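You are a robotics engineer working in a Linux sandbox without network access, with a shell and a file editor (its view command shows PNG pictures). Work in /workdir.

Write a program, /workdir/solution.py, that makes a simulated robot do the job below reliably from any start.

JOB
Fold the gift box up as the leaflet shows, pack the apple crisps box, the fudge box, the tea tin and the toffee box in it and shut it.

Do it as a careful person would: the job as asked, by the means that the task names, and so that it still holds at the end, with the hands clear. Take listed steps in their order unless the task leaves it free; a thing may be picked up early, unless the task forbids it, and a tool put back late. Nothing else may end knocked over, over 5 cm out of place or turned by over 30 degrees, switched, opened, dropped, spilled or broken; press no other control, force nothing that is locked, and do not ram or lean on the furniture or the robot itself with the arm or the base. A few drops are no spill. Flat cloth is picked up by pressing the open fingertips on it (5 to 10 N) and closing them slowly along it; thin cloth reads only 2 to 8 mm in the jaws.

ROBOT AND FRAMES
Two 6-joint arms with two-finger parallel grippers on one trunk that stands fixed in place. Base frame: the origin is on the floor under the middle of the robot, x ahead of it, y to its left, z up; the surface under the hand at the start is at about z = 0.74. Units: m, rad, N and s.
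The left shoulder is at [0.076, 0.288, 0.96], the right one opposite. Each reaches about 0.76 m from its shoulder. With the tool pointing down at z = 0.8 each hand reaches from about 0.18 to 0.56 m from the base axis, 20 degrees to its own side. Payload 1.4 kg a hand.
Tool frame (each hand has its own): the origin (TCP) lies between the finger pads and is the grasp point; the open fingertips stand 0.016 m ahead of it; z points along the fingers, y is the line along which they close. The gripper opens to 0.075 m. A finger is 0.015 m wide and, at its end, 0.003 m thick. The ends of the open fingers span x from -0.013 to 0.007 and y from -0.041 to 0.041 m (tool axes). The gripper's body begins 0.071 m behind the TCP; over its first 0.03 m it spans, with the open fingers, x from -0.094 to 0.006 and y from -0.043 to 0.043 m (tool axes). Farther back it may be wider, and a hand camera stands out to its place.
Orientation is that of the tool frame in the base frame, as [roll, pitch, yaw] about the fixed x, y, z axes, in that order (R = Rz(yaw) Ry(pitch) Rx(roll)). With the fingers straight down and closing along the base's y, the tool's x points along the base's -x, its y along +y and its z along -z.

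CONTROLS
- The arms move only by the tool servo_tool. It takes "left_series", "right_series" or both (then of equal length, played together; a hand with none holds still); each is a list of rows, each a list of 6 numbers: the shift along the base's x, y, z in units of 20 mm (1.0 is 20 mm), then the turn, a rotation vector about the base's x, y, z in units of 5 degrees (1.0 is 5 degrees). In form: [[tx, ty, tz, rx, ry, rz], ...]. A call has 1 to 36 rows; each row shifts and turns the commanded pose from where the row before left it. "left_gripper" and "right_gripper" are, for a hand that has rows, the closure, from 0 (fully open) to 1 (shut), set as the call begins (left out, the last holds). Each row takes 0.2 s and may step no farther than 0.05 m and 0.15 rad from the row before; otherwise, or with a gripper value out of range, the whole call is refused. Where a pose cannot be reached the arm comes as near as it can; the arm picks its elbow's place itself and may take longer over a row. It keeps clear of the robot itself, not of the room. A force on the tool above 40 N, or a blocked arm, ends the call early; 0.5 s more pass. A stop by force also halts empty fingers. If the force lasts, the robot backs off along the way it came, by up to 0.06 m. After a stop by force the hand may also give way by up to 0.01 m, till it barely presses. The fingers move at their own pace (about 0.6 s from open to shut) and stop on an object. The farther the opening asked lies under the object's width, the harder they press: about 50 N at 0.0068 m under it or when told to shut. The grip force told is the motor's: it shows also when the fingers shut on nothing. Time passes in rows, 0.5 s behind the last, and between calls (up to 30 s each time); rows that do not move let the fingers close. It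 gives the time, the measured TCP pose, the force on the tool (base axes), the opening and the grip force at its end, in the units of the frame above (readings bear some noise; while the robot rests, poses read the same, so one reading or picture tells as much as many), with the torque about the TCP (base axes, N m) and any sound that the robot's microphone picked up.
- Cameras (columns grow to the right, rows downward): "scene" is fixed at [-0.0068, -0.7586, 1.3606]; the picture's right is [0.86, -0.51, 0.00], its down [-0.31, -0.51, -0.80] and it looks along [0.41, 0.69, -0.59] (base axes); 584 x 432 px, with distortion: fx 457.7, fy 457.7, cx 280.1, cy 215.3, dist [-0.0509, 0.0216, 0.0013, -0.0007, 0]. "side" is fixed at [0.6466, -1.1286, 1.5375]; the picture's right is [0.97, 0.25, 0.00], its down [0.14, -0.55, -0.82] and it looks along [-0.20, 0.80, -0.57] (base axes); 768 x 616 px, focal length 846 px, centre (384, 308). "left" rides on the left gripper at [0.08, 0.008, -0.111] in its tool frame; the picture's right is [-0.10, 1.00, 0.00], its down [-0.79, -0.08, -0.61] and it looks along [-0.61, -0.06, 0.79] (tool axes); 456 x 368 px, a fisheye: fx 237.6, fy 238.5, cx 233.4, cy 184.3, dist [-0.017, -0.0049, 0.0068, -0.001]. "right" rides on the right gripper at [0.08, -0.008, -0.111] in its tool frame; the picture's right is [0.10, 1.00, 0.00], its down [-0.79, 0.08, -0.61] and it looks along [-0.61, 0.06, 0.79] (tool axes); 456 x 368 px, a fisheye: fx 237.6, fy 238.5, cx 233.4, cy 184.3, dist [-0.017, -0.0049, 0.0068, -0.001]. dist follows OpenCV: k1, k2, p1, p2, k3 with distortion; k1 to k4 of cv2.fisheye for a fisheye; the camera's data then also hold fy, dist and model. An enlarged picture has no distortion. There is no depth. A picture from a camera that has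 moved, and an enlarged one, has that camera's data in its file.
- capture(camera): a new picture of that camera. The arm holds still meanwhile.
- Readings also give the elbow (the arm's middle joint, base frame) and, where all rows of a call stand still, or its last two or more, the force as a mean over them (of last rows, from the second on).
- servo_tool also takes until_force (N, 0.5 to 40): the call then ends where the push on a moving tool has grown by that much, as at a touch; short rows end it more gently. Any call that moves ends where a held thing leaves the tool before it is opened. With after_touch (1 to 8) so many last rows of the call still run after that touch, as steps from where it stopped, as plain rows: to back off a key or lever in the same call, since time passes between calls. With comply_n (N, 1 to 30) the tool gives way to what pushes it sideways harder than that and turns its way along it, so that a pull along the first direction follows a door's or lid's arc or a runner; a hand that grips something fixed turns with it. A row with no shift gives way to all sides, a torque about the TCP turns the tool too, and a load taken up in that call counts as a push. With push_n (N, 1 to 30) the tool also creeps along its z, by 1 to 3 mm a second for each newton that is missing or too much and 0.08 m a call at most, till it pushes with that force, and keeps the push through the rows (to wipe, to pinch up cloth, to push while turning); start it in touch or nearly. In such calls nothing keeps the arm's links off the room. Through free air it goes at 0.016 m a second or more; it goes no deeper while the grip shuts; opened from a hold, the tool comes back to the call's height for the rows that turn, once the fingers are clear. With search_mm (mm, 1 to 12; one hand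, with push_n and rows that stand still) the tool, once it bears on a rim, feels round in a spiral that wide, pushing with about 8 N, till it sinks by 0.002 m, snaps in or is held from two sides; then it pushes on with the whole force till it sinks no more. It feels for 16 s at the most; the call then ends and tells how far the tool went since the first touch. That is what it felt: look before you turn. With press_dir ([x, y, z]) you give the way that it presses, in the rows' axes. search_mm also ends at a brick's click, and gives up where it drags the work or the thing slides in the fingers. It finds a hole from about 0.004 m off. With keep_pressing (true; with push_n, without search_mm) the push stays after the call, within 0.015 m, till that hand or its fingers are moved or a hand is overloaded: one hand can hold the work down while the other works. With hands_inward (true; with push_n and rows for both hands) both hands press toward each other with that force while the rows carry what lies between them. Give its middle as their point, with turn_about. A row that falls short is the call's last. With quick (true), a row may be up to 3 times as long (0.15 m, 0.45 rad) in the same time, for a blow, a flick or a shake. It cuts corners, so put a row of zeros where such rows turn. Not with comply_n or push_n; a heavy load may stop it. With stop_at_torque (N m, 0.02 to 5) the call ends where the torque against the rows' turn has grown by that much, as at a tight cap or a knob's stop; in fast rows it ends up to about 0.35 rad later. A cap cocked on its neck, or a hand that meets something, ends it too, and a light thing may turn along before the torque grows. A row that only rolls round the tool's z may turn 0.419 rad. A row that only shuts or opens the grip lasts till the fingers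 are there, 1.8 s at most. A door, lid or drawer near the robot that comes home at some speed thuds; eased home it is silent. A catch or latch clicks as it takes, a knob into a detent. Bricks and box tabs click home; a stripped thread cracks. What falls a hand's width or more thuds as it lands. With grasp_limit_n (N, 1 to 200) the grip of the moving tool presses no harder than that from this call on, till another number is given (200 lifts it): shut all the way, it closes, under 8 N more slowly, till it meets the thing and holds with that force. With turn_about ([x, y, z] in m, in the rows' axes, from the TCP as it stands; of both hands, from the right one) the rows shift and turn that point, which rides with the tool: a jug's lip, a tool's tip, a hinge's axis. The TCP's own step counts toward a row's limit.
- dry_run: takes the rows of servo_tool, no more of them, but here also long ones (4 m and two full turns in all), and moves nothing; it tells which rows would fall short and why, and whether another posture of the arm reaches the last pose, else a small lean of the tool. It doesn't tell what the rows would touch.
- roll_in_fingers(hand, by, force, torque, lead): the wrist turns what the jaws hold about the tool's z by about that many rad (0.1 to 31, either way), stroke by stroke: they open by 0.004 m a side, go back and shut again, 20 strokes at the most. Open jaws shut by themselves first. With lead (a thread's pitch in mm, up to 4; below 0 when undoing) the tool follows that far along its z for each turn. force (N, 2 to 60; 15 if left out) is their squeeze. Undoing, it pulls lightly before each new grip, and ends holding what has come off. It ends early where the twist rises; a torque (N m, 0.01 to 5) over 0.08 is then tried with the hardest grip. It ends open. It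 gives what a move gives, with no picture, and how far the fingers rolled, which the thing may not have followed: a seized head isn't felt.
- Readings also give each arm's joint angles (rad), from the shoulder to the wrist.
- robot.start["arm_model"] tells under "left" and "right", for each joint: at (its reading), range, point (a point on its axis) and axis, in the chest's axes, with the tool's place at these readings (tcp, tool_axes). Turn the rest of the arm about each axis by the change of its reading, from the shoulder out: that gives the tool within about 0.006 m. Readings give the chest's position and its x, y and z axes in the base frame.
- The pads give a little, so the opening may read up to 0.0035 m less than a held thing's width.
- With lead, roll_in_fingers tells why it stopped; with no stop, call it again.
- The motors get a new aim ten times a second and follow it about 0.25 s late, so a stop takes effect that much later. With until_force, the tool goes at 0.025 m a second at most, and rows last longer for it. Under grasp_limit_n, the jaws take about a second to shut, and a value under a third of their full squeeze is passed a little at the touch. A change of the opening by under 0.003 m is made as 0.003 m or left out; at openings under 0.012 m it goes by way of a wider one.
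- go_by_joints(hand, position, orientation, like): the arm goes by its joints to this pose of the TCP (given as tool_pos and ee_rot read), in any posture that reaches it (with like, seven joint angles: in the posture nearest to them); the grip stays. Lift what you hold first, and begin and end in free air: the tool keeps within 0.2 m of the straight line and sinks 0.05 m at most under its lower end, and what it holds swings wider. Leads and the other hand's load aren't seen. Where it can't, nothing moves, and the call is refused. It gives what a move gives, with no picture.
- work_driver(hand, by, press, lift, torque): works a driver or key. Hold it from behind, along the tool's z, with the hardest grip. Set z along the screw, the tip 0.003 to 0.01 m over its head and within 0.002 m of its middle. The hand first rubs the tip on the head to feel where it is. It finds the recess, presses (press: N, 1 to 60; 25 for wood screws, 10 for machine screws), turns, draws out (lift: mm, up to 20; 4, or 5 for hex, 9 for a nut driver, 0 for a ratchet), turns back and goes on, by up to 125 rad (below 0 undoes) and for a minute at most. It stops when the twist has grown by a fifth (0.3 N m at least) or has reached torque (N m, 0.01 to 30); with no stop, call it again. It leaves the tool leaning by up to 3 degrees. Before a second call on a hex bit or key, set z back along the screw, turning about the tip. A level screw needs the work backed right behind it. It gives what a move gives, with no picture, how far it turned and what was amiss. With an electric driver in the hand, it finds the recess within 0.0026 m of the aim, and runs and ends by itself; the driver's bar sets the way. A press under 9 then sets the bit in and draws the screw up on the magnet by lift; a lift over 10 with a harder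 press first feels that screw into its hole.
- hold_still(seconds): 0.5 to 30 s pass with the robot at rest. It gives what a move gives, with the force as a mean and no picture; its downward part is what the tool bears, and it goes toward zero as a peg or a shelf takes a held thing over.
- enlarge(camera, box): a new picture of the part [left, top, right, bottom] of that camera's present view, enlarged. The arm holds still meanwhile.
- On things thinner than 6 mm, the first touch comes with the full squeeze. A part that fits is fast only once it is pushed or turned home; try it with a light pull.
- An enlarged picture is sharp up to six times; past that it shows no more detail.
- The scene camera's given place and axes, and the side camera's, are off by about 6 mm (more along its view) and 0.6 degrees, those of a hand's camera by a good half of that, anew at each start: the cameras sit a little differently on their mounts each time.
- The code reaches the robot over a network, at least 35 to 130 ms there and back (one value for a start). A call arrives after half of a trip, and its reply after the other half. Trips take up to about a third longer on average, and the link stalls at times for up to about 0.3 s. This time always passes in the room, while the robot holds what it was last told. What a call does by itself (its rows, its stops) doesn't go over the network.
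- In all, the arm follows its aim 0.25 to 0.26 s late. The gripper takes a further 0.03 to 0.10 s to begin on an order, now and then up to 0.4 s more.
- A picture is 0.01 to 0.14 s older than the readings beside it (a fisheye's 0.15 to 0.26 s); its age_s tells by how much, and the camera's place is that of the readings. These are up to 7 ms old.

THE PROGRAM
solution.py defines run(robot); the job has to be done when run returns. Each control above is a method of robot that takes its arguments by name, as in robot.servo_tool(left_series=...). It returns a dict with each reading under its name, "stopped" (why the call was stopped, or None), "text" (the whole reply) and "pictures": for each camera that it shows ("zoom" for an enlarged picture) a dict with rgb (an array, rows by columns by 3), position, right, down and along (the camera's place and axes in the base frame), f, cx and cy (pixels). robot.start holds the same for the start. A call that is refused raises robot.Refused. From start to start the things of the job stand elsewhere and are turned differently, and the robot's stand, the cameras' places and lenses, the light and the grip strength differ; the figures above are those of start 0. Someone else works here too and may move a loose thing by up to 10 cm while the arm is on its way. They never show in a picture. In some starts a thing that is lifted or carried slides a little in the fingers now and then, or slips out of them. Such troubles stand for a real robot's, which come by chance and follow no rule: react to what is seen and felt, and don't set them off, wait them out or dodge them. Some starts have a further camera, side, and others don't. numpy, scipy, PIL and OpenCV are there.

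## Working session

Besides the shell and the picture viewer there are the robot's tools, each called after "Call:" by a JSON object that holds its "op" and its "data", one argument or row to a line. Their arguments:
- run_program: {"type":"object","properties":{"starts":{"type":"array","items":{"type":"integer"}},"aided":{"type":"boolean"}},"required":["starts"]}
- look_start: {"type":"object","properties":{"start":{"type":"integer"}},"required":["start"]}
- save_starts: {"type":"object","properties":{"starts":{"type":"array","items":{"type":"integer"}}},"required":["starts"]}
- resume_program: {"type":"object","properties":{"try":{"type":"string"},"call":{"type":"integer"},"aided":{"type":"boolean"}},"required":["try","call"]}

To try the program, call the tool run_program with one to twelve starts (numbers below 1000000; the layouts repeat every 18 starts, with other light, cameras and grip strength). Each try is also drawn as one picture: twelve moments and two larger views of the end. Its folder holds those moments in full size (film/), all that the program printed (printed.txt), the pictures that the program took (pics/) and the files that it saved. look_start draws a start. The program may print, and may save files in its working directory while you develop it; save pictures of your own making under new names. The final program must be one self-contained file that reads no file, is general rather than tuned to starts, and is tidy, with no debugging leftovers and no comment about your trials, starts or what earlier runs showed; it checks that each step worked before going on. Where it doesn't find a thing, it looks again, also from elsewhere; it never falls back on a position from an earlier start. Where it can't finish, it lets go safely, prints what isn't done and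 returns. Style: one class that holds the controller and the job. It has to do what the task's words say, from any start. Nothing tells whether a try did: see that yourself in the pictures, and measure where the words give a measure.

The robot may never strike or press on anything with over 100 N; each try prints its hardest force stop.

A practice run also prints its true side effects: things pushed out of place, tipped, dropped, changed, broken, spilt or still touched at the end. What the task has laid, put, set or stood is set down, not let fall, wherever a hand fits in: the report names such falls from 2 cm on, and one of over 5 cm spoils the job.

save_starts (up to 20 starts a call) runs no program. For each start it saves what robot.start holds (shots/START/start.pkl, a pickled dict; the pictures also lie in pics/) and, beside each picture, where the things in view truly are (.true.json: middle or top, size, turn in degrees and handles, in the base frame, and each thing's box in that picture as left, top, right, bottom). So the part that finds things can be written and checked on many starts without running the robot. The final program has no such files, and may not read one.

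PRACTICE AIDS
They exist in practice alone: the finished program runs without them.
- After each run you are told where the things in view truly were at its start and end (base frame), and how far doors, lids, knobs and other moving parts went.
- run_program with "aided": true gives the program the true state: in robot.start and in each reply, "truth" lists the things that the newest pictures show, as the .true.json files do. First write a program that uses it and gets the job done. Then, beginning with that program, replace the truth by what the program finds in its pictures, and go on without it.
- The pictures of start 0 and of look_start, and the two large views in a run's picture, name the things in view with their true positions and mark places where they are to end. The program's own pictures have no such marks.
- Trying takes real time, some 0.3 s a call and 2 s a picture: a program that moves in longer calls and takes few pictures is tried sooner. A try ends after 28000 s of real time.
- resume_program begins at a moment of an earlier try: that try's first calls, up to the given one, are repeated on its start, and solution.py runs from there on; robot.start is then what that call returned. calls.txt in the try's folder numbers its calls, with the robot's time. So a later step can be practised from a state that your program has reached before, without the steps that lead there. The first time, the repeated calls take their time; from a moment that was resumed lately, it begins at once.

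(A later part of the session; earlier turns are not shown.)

View /workdir/pics/m.png

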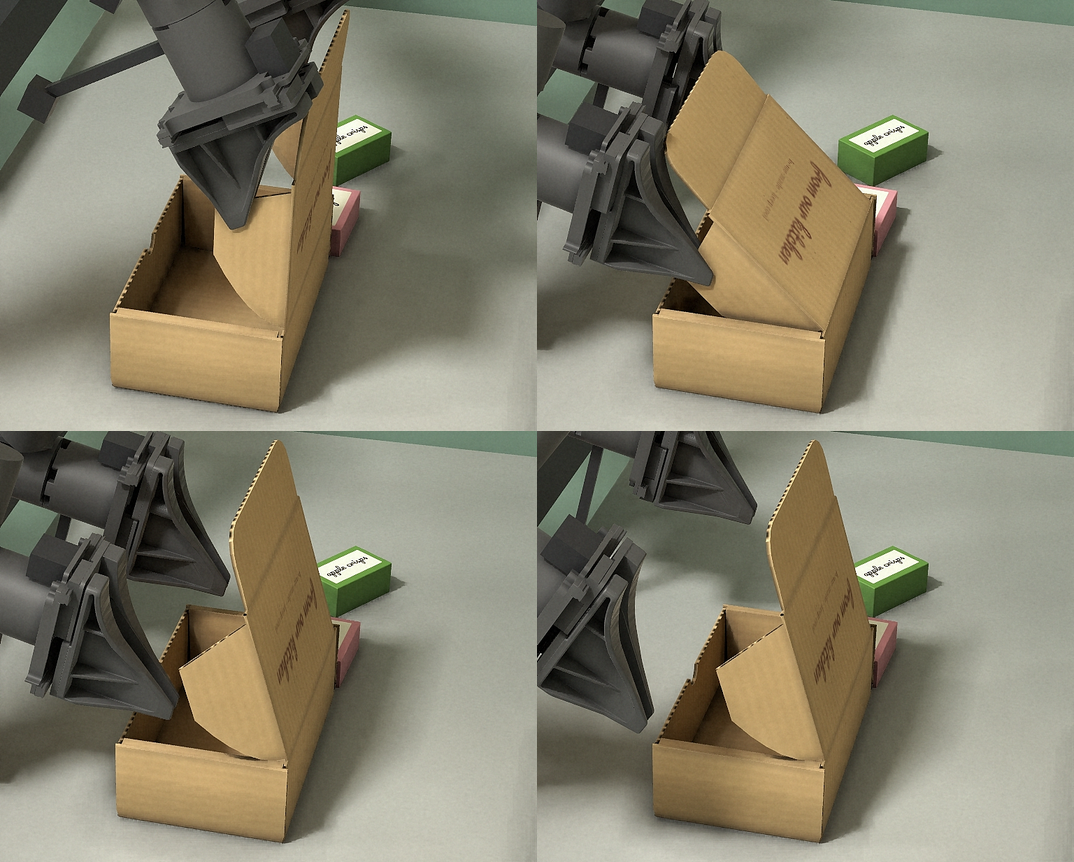

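```bash
cd /workdir; wc -l dev/lib.py dev/job.py; cat dev/lib.py
```

```text
  157 dev/lib.py
  604 dev/job.py
  761 total
import numpy as np, cv2, pickle
from scipy.spatial.transform import Rotation as Rot
np.set_printoptions(precision=4,suppress=True,linewidth=200)
UP=np.array([0,0,1.0]); rad=np.radians; deg=np.degrees
def unit(v):
    v=np.asarray(v,float); return v/np.linalg.norm(v)
def rot(axis,a): return Rot.from_rotvec(unit(axis)*a).as_matrix()
def rvec(R): return Rot.from_matrix(R).as_rotvec()
def orient(z,x):
    z=unit(z); x=unit(np.asarray(x,float)-z*np.dot(x,z)); return np.stack([x,np.cross(z,x),z],1)
def down(yaw): return orient(-UP,[-np.cos(yaw),-np.sin(yaw),0])
def wrap(a): return (a+np.pi)%(2*np.pi)-np.pi
LO=np.array([-2.58,-1.535,0.0,-1.294,-1.535,-2.059]); HI=np.array([2.58,2.059,2.81,1.776,1.535,2.059])
class Arm:
    """closed-form model in own angles: heading, shoulder (from vertical), elbow bend, wrist pitch, wrist yaw, roll"""
    L1,L2,L3=0.264,0.2523,0.074
    W=np.array([-0.0444,0,-0.166])
    def __init__(s,name):
        s.name=name; s.sg=1 if name=='left' else -1
        s.base=np.array([0.06,0.3*s.sg,0.96]); s.x=np.zeros(18); s.tamed=0
    K=np.array([80,80,80,10,10,10.])
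    def jac(s,q,at):
        pts,ax,p,R=s.frames(q); c=p+R@at
        return np.array([np.r_[np.cross(a,c-b),a] for a,b in zip(ax,pts)]).T
    def loaded(s,pose,F,at):
        q=s.ik(*pose)[0]; return s.fk(q+s.jac(q,at)[:3].T@F/s.K)
    def true(s,p,R):
        p,R=s.fk(s.ik(p,R)[0]+s.x[:6]); B=Rot.from_rotvec(s.x[9:12]).as_matrix()
        return s.base+B@(p-s.base)+s.x[6:9],B@R
    def read(s,p,R):
        B=Rot.from_rotvec(s.x[9:12]).as_matrix()
        q,m=s.ik(s.base+B.T@(p-s.x[6:9]-s.base),B.T@R)
        return s.fk(q-s.x[:6])
    def frames(s,q):
        Rh=rot(UP,q[0]); Y=[0,1,0]
        p2=s.base+Rh[:,0]*0.02
        p3=p2+Rh@rot(Y,q[1])@UP*s.L1
        p4=p3+Rh@rot(Y,q[1]+q[2])@UP*s.L2
        R4=Rh@rot(Y,q[1]+q[2]+q[3]); w=p4+R4[:,2]*s.L3
        R5=R4@rot([1,0,0],q[4]); R=R5@rot(UP,q[5])
        return [s.base,p2,p3,p4,w,w],[UP,Rh[:,1],Rh[:,1],Rh[:,1],R4[:,0],R5[:,2]],w-R@s.W,R
    def fk(s,q): return s.frames(q)[2:]
    def ik(s,p,R):
        w=p+R@s.W-s.base; h=np.arctan2(w[1],w[0]); Q=rot(UP,-h)@R; z=Q[:,2]
        q5=-np.arcsin(np.clip(z[1],-1,1)); t=np.arctan2(z[0],z[2])%(2*np.pi)
        M=(rot([0,1,0],t)@rot([1,0,0],q5)).T@Q; q6=np.arctan2(M[1,0],M[0,0])
        a=np.hypot(w[0],w[1])-0.02-s.L3*np.sin(t); b=w[2]-s.L3*np.cos(t); d=np.hypot(a,b)
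        c=(d*d-s.L1**2-s.L2**2)/(2*s.L1*s.L2); q3=np.arccos(np.clip(c,-1,1))
        q2=np.arctan2(a,b)-np.arctan2(s.L2*np.sin(q3),s.L1+s.L2*np.cos(q3))
        q=np.array([h,q2,q3,wrap(t-q2-q3),q5,q6])
        m=min(np.min(q-LO),np.min(HI-q),(s.L1+s.L2-d)*10)
        s.room=np.r_[q-LO,HI-q,(s.L1+s.L2-d)*10]
        return q,m
    HULL=np.array([[x,y,z] for x,ys,z in((.102,.026,-.1),(.102,.026,-.14),(-.095,.062,-.06),(.007,.062,-.06),(0,.04,.016)) for y in(-ys,ys)])
    def slack(s,p,R):
        B=Rot.from_rotvec(s.x[9:12]).as_matrix(); q=s.ik(s.base+B.T@(p-s.x[6:9]-s.base),B.T@R)[0]-s.x[:6]; far=s.room[-1]
        p,R=s.fk(q); c=p+s.HULL@R.T
        return np.r_[q-LO-0.04,HI-q-0.04,far-0.04,10*np.maximum(c[:,0]-0.195,c[:,2]-0.86)]
    def tame(s,p,R):
        tip=p+R[:,2]*0.016; R0=R
        for _ in range(90):
            g=s.slack(tip-R[:,2]*0.016,R); side=unit(np.cross(UP,tip-s.base))
            if min(g[2],g[9],g[12])<0: w=-side
            elif min(g[5],g[11])<0: w=R[:,2]*(1 if g[5]<0 else -1)
            elif g[13:].min()<0: w=np.array([0,1,0])
            elif min(g[3],g[8])<0: w=side
            else: break
            R=rot(w,0.012)@R
        s.tamed=max(s.tamed,deg(np.linalg.norm(rvec(R@R0.T))))
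        return tip-R[:,2]*0.016,R
class Base:
    def __init__(s,robot,cal={}):
        s.robot=robot; s.r=robot.start; s.arm={h:Arm(h) for h in('left','right')}
        for h in cal: s.arm[h].x=np.array(cal[h])
        s.cmd={h:s.meas(h) for h in s.arm}; s.T={}; s.log=[]; s.cams=dict(robot.start.get('pictures',{}))
    def meas(s,h): return s.arm[h].true(np.array(s.r[h+'_tool_pos'],float),Rot.from_euler('xyz',s.r[h+'_ee_rot']).as_matrix())
    def frame(s,x,y,yaw): s.o=np.array([x,y,0.74]); s.Q=rot(UP,yaw); s.yaw=yaw
    def pose(s,tip,R,at=(0,0,16)):
        R=s.Q@R; return s.o+s.Q@np.array(tip,float)/1000-R@np.array(at,float)/1000,R
    def push(s,h,tip,R,F,at=(0,0,16)): return s.arm[h].loaded(s.pose(tip,R,at),s.Q@np.array(F,float),np.array(at)/1000)
    def dump(s): pickle.dump(s.log,open('log.pkl','wb'))
    def tip(s,h,at=(0,0,16),cmd=False):
        p,R=s.cmd[h] if cmd else s.meas(h); return np.round(s.Q.T@(p+R@np.array(at,float)/1000-s.o)*1000,1)
    def tell(s,tag,h,at=(0,0,16)): print(tag,h[0],'cmd',s.tip(h,at,True),'is',s.tip(h,at),'F',np.round(s.Q.T@s.force(h),1))
    def see(s,tip,size=0.3,cam='side',parts=()):
        s.zoom(cam,s.o+s.Q@np.array(tip,float)/1000,size)
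        now={k:t['now'] for k,t in s.T.items() if 'now' in t and t['clock']==s.r['clock'] and abs(t['now'])>1}
        b=s.T['gift box']; print('   t',s.r['clock'],now,'box',b['centre'],b['yaw'],b['tilt'])
    def force(s,h): return np.array(s.r.get(h+'_mean force',s.r[h+'_wrist_force']))
    def play(s,paths,grip={},**kw):
        for h in paths:
            A=s.arm[h]; out=[s.cmd[h]]; A.tamed=0
            for b in paths[h]: out+=s.line(out[-1],A.tame(*b),0.045,0.14)
            paths[h]=out[1:]
            if A.tamed>8: print('tamed',h,s.r['clock'],round(A.tamed))
        n=max(len(v) for v in paths.values())
        paths={h:list(v)+[v[-1]]*(n-len(v)) for h,v in paths.items()}
        for i in range(0,n,36):
            a=dict(kw)
            for h,v in paths.items():
                p,R=s.arm[h].read(*s.cmd[h]); rows=[]
                for b in v[i:i+36]:
                    p1,R1=s.arm[h].read(*b)
                    rows.append([float(x) for x in np.r_[(p1-p)/0.02,deg(rvec(R1@R.T))/5]]); p,R=p1,R1
                a[h+'_series']=rows; s.cmd[h]=b
                if h in grip and i==0: a[h+'_gripper']=float(grip[h])
            s.r=s.robot.servo_tool(**a)
            s.log.append(dict(r={k:v for k,v in s.r.items() if k not in('text','pictures')},cmd={h:s.arm[h].read(*s.cmd[h]) for h in s.arm}))
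            odd=[l for l in s.r['text'].split('\n') if l and not l.startswith(('clock','left_','right_','chest','left joints','right joints'))]
            if odd: print('TEXT',s.r['clock'],odd)
            for h in paths:
                if h+' hand out of reach' in s.r['text']: s.cmd[h]=s.meas(h)
            if s.r['stopped']:
                print('STOP',s.r['clock'],s.r['stopped'])
                for h in s.arm: s.cmd[h]=s.meas(h)
                return False
        return True
    def line(s,a,b,step=0.02,turn=0.12):
        rv=rvec(b[1]@a[1].T); n=int(max(1,np.ceil(np.linalg.norm(b[0]-a[0])/step),np.ceil(np.linalg.norm(rv)/turn)))
        return [(a[0]+(b[0]-a[0])*k/n,Rot.from_rotvec(rv*k/n).as_matrix()@a[1]) for k in range(1,n+1)]
    def sweep(s,h,a,b,step=0.035):
        A=s.arm[h]; a=A.tame(*a); b=A.tame(*b); q0,_=A.ik(*a); q1,m=A.ik(*b)
        n=int(max(1,np.ceil(np.linalg.norm(b[0]-a[0])/step)))
        while True:
            out=[(a[0]+(b[0]-a[0])*k/n,A.fk(q0+(q1-q0)*k/n)[1]) for k in range(1,n)]+[b]
            if max(np.linalg.norm(rvec(y[1]@x[1].T)) for x,y in zip([a]+out,out))<0.14: return out
            n+=1
    def go(s,h,p,R=None,step=0.02,grip=None,**kw):
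        R=s.cmd[h][1] if R is None else R
        return s.play({h:s.line(s.cmd[h],(np.array(p,float),R),step)},{} if grip is None else {h:grip},**kw)
    def travel(s,h,p,R,grip=None):
        return s.play({h:s.sweep(h,s.cmd[h],(np.array(p,float),R))},{} if grip is None else {h:grip})
    def via(s,h,pts,step=0.01,grip=None,**kw):
        path=[]; a=s.cmd[h]
        for p in pts:
            b=p if isinstance(p,tuple) else (np.array(p,float),a[1])
            path+=s.line(a,b,step); a=b
        return s.play({h:path},{} if grip is None else {h:grip},**kw)
    def grip(s,h,g,n=4,**kw): return s.play({h:[s.cmd[h]]*n},{h:g},**kw)
    def note(s,r):
        s.r={**s.r,**r}
        for t in r.get('truth') or []: s.T[t['name'].replace('gift box ','')]=dict(t,clock=s.r['clock'])
    def snap(s,cam):
        s.note(s.robot.capture(camera=cam)); return s.r['pictures'][cam]
    def zoom(s,cam,P,size):
        if cam not in s.cams: s.cams[cam]=s.snap(cam)
        c=s.cams[cam]
        d=np.array(P)-c['position']; z=d@c['along']; H,W=c['rgb'].shape[:2]
        x=c['cx']+c['f']*(d@c['right'])/z; y=c['cy']+c['f']*(d@c['down'])/z; w=c['f']*size/z/2; hh=w*H/W
        s.note(s.robot.enlarge(camera=cam,box=[int(max(0,x-w)),int(max(0,y-hh)),int(min(W,x+w)),int(min(H,y+hh))])); return s.r['pictures']['zoom']
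    def park(s,h):
        return np.array([0.22,0.45*s.arm[h].sg,0.98]),down(0.6*s.arm[h].sg)
CAL0={'right':[*rad([-0.25,0.33,0.89,1.38,-0.94,1.51]),0.01116,-0.00166,-0.00012,*rad([-0.02,-0.61,-0.25])]+[0]*6,
'left':[*rad([0.56,0.14,0.31,-5.78,2.52,0.33]),-0.02405,0.00182,0.00172,*rad([0.2,-0.62,0.56])]+[0]*6}
def tool(body,lean_to=0,lean=0):
    """box-frame orientation: body side toward azimuth body; the tool's top leans by lean toward azimuth lean_to (deg)"""
    a=rad(lean_to); return rot([-np.sin(a),np.cos(a),0],rad(lean))@down(rad(body))
```

```bash
cd /workdir; cat dev/e68.py; grep -n "def " dev/job.py; sed -n 1,75p dev/job.py
```

```text
def run(robot,cal=CAL0):
    s=Job(robot,cal); s.resume(.392,-.042,11); s.reframe(); s.wings(); s.dump(); s.reframe(); s.doorstop('left'); s.dump(); s.shut('right'); s.dump()
1:def sin(a): return np.sin(rad(a))
2:def cos(a): return np.cos(rad(a))
4:def tilt(body,back=0,side=0):
7:def pad(R,toward,gap=75):
11:    def resume(s,x,y,yaw):
15:    def look(s,tag='',at=(0,0,30),size=0.35):
19:    def reframe(s):
23:    def above(s,h,tip,R,at=MID,clear=60,grip=None):
29:    def away(s,h,up=60):
31:    def hold(s,h,tip,R,F=(0,0,-15),clear=90):
33:    def unhold(s,h,tip,R,up=90):
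35:    def hold_wall(s,h,a0=44,press=15,a1=92,l0=0,l1=None,N=200,e=0):
38:        def at(a): return np.array([61.5+28*cos(a)-30*sin(a),(100+e)*g,1.5+28*sin(a)+30*cos(a)])
39:        def R(a): return tilt(0,back=l0-(a-a0) if l1 is None else max(l1,l0-(a-a0)),side=-g*1.5*(a-a0)/(a1-a0))
43:    def drop_wall(s,h,a1,a2):
45:    def drag(s,x,y,yaw):
55:    def front_ear(s,h,top=150):
60:    def crease(s,h,hinge,out,length,top,R,r=42,N=5,gap=11,k=1,jaw=45):
69:    def roll_side(s,h):
78:    def back_ears(s):
82:    def raise_back(s):
84:    def front(s):
88:    def crease_side(s,h,back):
91:    def push2(s,h,tip,R,at,loads):
94:    def pry(s,h,edge,out,body,top=32,N=12,press=22,back=0,side=0):
104:    def fold(s,h,hinge,out,length,top,R,r=42,M=1.0,jaw=45,gap=10,z0=1.5):
107:        def F(a,k=1):
119:    def dry(s,paths):
127:    def steer(s,h,way,k=1,grip=None,tries=1,tol=4):
135:    def fold_way(s,hinge,out,length,R,M,w,jaw):
139:    def fold(s,h,hinge,out,length,top,R,M=1.0,R2=None):
146:    def pry(s,h,edge,out,body,top=30,N=15,span=73,side=0,again=False):
155:    def turn_wall(s,h,hinge,out,R0,r,a0,a1,M,side=0,press=4):
162:    def lift_side(s,h,U=-5,back=-20,top=56,N=3.5):
169:    def roll(s,h,U=-5,back=-20,M=0.135,r=46,look=True):
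171:        def W(p,l,gap,F): return s.push(h,V(p)+[U,0,0],R(l),V(F),pad(R(0),[0,-g,0],gap))
181:    def overfold(s,h,V,a0,M=0.25,l=25,r=45,body=112,side=-12):
184:        def W(a):
193:    def overfold(s,h,V,M=0.25,r=45,body=95,side=-15,gap=28):
202:    def stand_wall(s,h,a0=33,ear=80,l0=0,l1=-36,N=12,press=15,M=0.26):
210:    def ear_pose(s,h,a,lean,d=0,r=34,e=35):
212:    def take_ear(s,h,a,lean,ear=82):
215:    def swing(s,h,a1,press=4,M=0.25):
221:    def leave_ear(s,h):
223:    def sync(s,h):
226:    def roll(s,h,U=-5,back=-20,M=0.135,r=46,look=True):
228:        def W(p,l,gap,F): return s.push(h,V(p)+[U,0,0],R(l),V(F),pad(R(0),[0,-g,0],gap))
239:    def bear(s,h,pose,F,M=(0,0,0),at=MID):
241:    def turned(s,pose,point,axis,a):
243:    def roll(s,h,U=-5,back=-20,M=0.135,r=46,look=True):
245:        def W(p,l,gap,F): return s.push(h,V(p)+[U,0,0],R(l),V(F),pad(R(0),[0,-g,0],gap))
260:    def wall_pose(s,h,p,l,gap=0,F=(0,0),U=-5,back=-20):
262:    def raise_side(s,h):
270:    def clamp(s,h,lean=-32):
276:    def roll(s,h,M=0.135,r=46,look=True):
285:def ev(a): return np.array([cos(a),sin(a)])
287:    def seat(s,h,lean=-32):
294:    def clamp(s,h,lean=-32):
298:    def roll(s,h,M=0.135,r=46,look=True,seat=True):
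309:    def angles(s,tag):
312:    def clamp(s,h,lean=-36,N=12):
320:    def settle(s,h,P,R,tol=0.7,tries=3):
326:    def clamp(s,h,lean=-30,N=20,Z=24):
339:    def seat(s,h,lean=-30,N=20):
346:    def roll(s,h,M=0.14,r0=23):
359:    def home(s,h):
367:    def tuck_ear(s,h,a0=-45,e=38,z=42,lean=15):
375:    def press_ears(s,h,lean=20):
380:    def leave_ears(s,h,lean=20):
382:    def clamp(s,h,lean=-30):
385:    def tuck_ear(s,h,a0=-45,e=38,z=46,lean=22):
393:    def press_ears(s,h,lean=18):
398:    def leave_ears(s,h,lean=18):
400:    def clamp(s,h,lean=-30,N=14):
404:    def seat_front(s,h,fw=82):
412:    def kink(s,h,a0=38,top=110,U=-10,back=-18,d=-1):
414:        def W(a,f,d,N=0,M=0):
424:    def roll(s,h,M=0.15,r0=25,a0=28,s0=55):
436:    def kink(s,h,a0=36,top=128,U=8,back=-18,d=-1):
438:        def W(a,f,d,N=0,M=0):
447:    def roll(s,h,M=0.15,r0=30,a0=28,s0=68):
460:    def follow(s,o):
464:    def side(s,h,U=-20,back=-18,top=113):
467:        def W(p,lean,y=0,F=(0,0),M=0,U=U,back=back):
492:    def hold_side(s,h):
495:    def let_go(s,h):
498:    def W(s,h,p,lean,y=0,F=(0,0),M=0,U=-20,back=-18):
500:    def L(s,t,h): s.look(t,(0,120*SIDE[h],30),0.3); print('   op',s.r[h+'_opening'],s.r[h+'_grip_force'],np.round(s.o,4))
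501:    def raise_in_grip(s,h,top=113):
505:    def funnel(s,h,a0=35):
513:    def latch(s,h):
522:    def to(s,h,pose,grip=None,high=0.93):
525:    def pack(s,name,h,u,v,lean):
539:        def P(z,u=u,v=v):
546:    def lid_pose(s,pose,th): return s.turned(pose,[61.5,0,64.7],[0,1,0],-th)
547:    def wings(s,lean=30,top=52):
548:        def P(h,a,th=0,back=0):
557:    def flap_pose(s,pose,f,th): return s.lid_pose(s.turned(pose,[61.5,0,184.1],[0,1,0],-f),th)
558:    def crease_flap(s,h,th=50,top=60,cone=35):
562:    def shut(s,h,th=50):
564:        def P(f,r,lean,gap,up=0):
576:    def wings(s,lean=30,top=46,goal=(.42,0,0)):
577:        def P(h,a,th=0,back=0,d=(0,0,0)):
589:    def doorstop(s,h):
592:    def shut(s,h,th=50):
594:        def P(f,r,lean,gap,up=0):
def sin(a): return np.sin(rad(a))
def cos(a): return np.cos(rad(a))
MID=np.array([0,0,16.]); OTHER={'left':'right','right':'left'}; SIDE={'left':1,'right':-1}
def tilt(body,back=0,side=0):
    """body side toward azimuth body; top leaned toward the lid by back, then toward +v by side (deg)"""
    return rot([1,0,0],rad(-side))@rot([0,1,0],rad(back))@down(rad(body))
def pad(R,toward,gap=75):
    """tip of the finger that lies toward a direction"""
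    return np.array([0,np.sign(R[:,1]@toward)*gap/2,16])
class Job(Base):
    def resume(s,x,y,yaw):
        s.frame(x,y,rad(yaw)); s.note(s.robot.start)
        for h,(p,R) in CMD.items(): s.cmd[h]=s.arm[h].true(np.array(p),np.array(R))
        s.log.append(dict(r=dict(clock=s.r['clock']),cmd={h:s.arm[h].read(*s.cmd[h]) for h in s.arm}))
    def look(s,tag='',at=(0,0,30),size=0.35):
        if type(s.robot).__name__=='Sim': s.robot.show(tag); s.robot.shot(); return
        s.zoom('side',s.o+s.Q@np.array(at,float)/1000,size); b=s.T['gift box']; ab=lambda n:''.join(w[0] for w in n.split()) if n!='lid' else n
        print(s.r['clock'],tag,' '.join(f"{ab(k)}={t['now']:.0f}" for k,t in s.T.items() if 'now' in t and t['clock']==s.r['clock'] and abs(t['now'])>2),'| box',b['centre'],b['yaw']+90,b['tilt'])
    def reframe(s):
        if type(s.robot).__name__=='Sim': s.note(s.robot.read())
        else: s.zoom('side',s.o,0.3)
        b=s.T['gift box']; s.frame(*b['centre'][:2],rad(b['yaw']+90))
    def above(s,h,tip,R,at=MID,clear=60,grip=None):
        p,Rw=s.pose(tip,R,at); a=s.cmd[h]; b=(p+UP*clear/1000,Rw); path=[]
        if a[0][2]<b[0][2]: a=(np.r_[a[0][:2],b[0][2]],a[1]); path+=s.line(s.cmd[h],a,0.03)
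        c=(np.r_[b[0][:2],a[0][2]],Rw); path+=s.sweep(h,a,c)
        if c[0][2]>b[0][2]: path+=s.line(c,b,0.03)
        s.play({h:path},{} if grip is None else {h:grip})
    def away(s,h,up=60):
        g=SIDE[h]; a=s.cmd[h]; b=(np.r_[a[0][:2],max(a[0][2],min(0.93,a[0][2]+up/1000))],a[1]); s.play({h:s.line(a,b)+s.sweep(h,b,(np.array([0.33,0.33*g,0.93]),down(0)))})
    def hold(s,h,tip,R,F=(0,0,-15),clear=90):
        s.above(h,tip,R,grip=1,clear=clear); s.via(h,[s.pose(np.add(tip,[0,0,10]),R)]+[s.pose(tip,R)]*2+[s.push(h,tip,R,F)]*3,step=0.015,grasp_limit_n=200)
    def unhold(s,h,tip,R,up=90):
        s.via(h,[s.pose(tip,R)]*2+[s.pose(np.add(tip,[0,0,up]),R)],step=0.015)
    def hold_wall(s,h,a0=44,press=15,a1=92,l0=0,l1=None,N=200,e=0):
        """pinch the back ear, raise the back wall by it and press it on the base"""
        g=SIDE[h]
        def at(a): return np.array([61.5+28*cos(a)-30*sin(a),(100+e)*g,1.5+28*sin(a)+30*cos(a)])
        def R(a): return tilt(0,back=l0-(a-a0) if l1 is None else max(l1,l0-(a-a0)),side=-g*1.5*(a-a0)/(a1-a0))
        s.above(h,at(a0),R(a0),grip=0.45); s.via(h,[s.pose(at(a0),R(a0))]*3); s.grip(h,1,n=6,grasp_limit_n=N); s.look('pinched')
        s.play({h:[s.push(h,at(a),R(a),[0,0,-min(4,(a-a0)/4) if press else 0]) for a in np.linspace(a0,a1,int(a1-a0)//3)]+[s.push(h,at(a1),R(a1),[0,0,-f]) for f in np.linspace(5,press,6) if press]}); s.look('held')
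        s.ear=(at,R)
    def drop_wall(s,h,a1,a2):
        at,R=s.ear; s.via(h,[s.pose(at(a),R(a)) for a in np.linspace(a1,a2,8)]); s.grip(h,0.5); s.via(h,[s.pose(at(a2)+70*UP-R(a2)[:,2]*20,R(a2))],step=0.02)
    def drag(s,x,y,yaw):
        H={h:(np.array([0,60*g,4]),tilt(0,back=-14,side=10*g)) for h,g in SIDE.items()}
        for h in H: s.above(h,*H[h],grip=1,clear=90)
        s.play({h:s.line(s.cmd[h],s.pose(*H[h]))+[s.pose(*H[h])]+[s.push(h,*H[h],[0,0,-4])]*2 for h in H})
        a=np.array([*s.o[:2],s.yaw]); b=np.array([x,y,rad(yaw)]); n=int(np.linalg.norm((b-a)*[1,1,.1])/0.008)+2; paths={h:[] for h in H}; last=None
        for t in np.linspace(0,1,n):
            s.frame(*(a+(b-a)*t))
            for h in H:
                w=(b-a)[2]*np.cross(UP,s.Q@H[h][0]/1000)+np.r_[(b-a)[:2],0]; paths[h].append(s.push(h,*H[h],s.Q.T@unit(w)*2-4*UP))
        s.play(paths); s.play({h:[s.pose(*H[h])]*2+s.line(s.pose(*H[h]),s.pose(H[h][0]+90*UP,H[h][1])) for h in H})
    def front_ear(s,h,top=150):
        g=SIDE[h]; P=lambda a,z=38:np.array([-61.5+30*sin(a),g*(100+30*cos(a)),z]); R=lambda a:tilt(g*(90-max(a,6)))
        s.above(h,P(0)-[14,0,0],R(0),grip=0.1); s.via(h,[s.pose(P(0)-[14,0,0],R(0))]*2); s.via(h,[s.pose(P(0)-[d,0,0],R(0)) for d in(12,8,4,0,0,0,0)],grip=1,grasp_limit_n=25)
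        s.via(h,[s.pose(P(a),R(a)) for a in range(5,top+1,5)]+[s.pose(P(top),R(top))]*2); s.look('ear')
        s.via(h,[s.pose(P(a),R(a)) for a in range(top,84,-6)]); s.grip(h,0.65,n=2); s.via(h,[s.pose(P(85,90),R(85))],step=0.02); s.look('ear')
    def crease(s,h,hinge,out,length,top,R,r=42,N=5,gap=11,k=1,jaw=45):
        """lift a flat panel by the friction of one pad on its edge and fold it over to the angle top"""
        out=np.array(out,float); at=pad(R,out,jaw); P=lambda a,r:np.r_[hinge,0]+r*(out*cos(a)+UP*sin(a)); F=lambda a,n,t:-n*(out*cos(a)+UP*sin(a))+t*(UP*cos(a)-out*sin(a))
        s.above(h,P(0,length+gap)+2*UP,R,at,grip=1-jaw/75)
        s.via(h,[s.pose(P(0,length+gap)+2*UP,R,at)]+[s.push(h,P(0,length+gap),R,-6*UP,at)]*2+[s.push(h,P(0,length+1),R,-3*UP,at)]*2+[s.push(h,P(0,length),R,-3.5*UP-n*out,at) for n in(N/3,N*2/3,N,N)],step=0.015); s.tell('edge',h,at)
        s.via(h,[s.push(h,P(a,length),R,F(a,N-1,1.5),at) for a in range(0,57,4)],step=0.006); s.look('up')
        s.via(h,[s.pose(P(55,length)+8*out,R,at),s.pose(P(30,length+20),R,at),s.pose(P(3,length+14),R,at),s.pose(P(5,length),R,at)],step=0.012)
        s.via(h,[s.push(h,P(a,r+(length-r)*max(0,1-a/45)),R,F(a,0,k*(0.5+a/80)),at) for a in np.arange(10,top+1,5)]+[s.push(h,P(top,r),R,F(top,0,k*(0.5+top/80)),at)]*3,step=0.008); s.look('over')
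        s.via(h,[s.pose(P(a,r+6)+5*out,R,at) for a in np.arange(top,60,-10)]+[s.pose(P(40,length+30),R,at)]); s.look('free')
    def roll_side(s,h):
        g=SIDE[h]; U=-10; R=lambda l:tilt(0,back=-25,side=l*g); P=lambda w,z:[U,w*g,z]; F=lambda w,z:[0,w*g,z]; at=lambda gap:pad(R(0),[0,-g,0],gap)
        s.above(h,P(165,76),R(60),at(62),grip=1-62/75); s.via(h,[s.pose(P(165,76),R(60),at(62))])
        way=[(136,76,60,0,0),(115,78,60,-1,0),(98,78,60,-1.5,0),(82,76,52,-2,0),(68,68,40,-2,-1)]
        path=[s.push(h,P(w,z),R(l),F(fw,fz),at(62)) for w,z,l,fw,fz in way]
        for k in range(1,5): s.via(h,path[k-(k==1):k+1],step=0.008); s.look('roll')
        for gap,w,z,l,fw,fz in((48,66,52,28,-2,-3),(34,73,39,15,-2,-3),(22,84,32,5,-2,-3),(12,94,28,0,-2,-2)):
```

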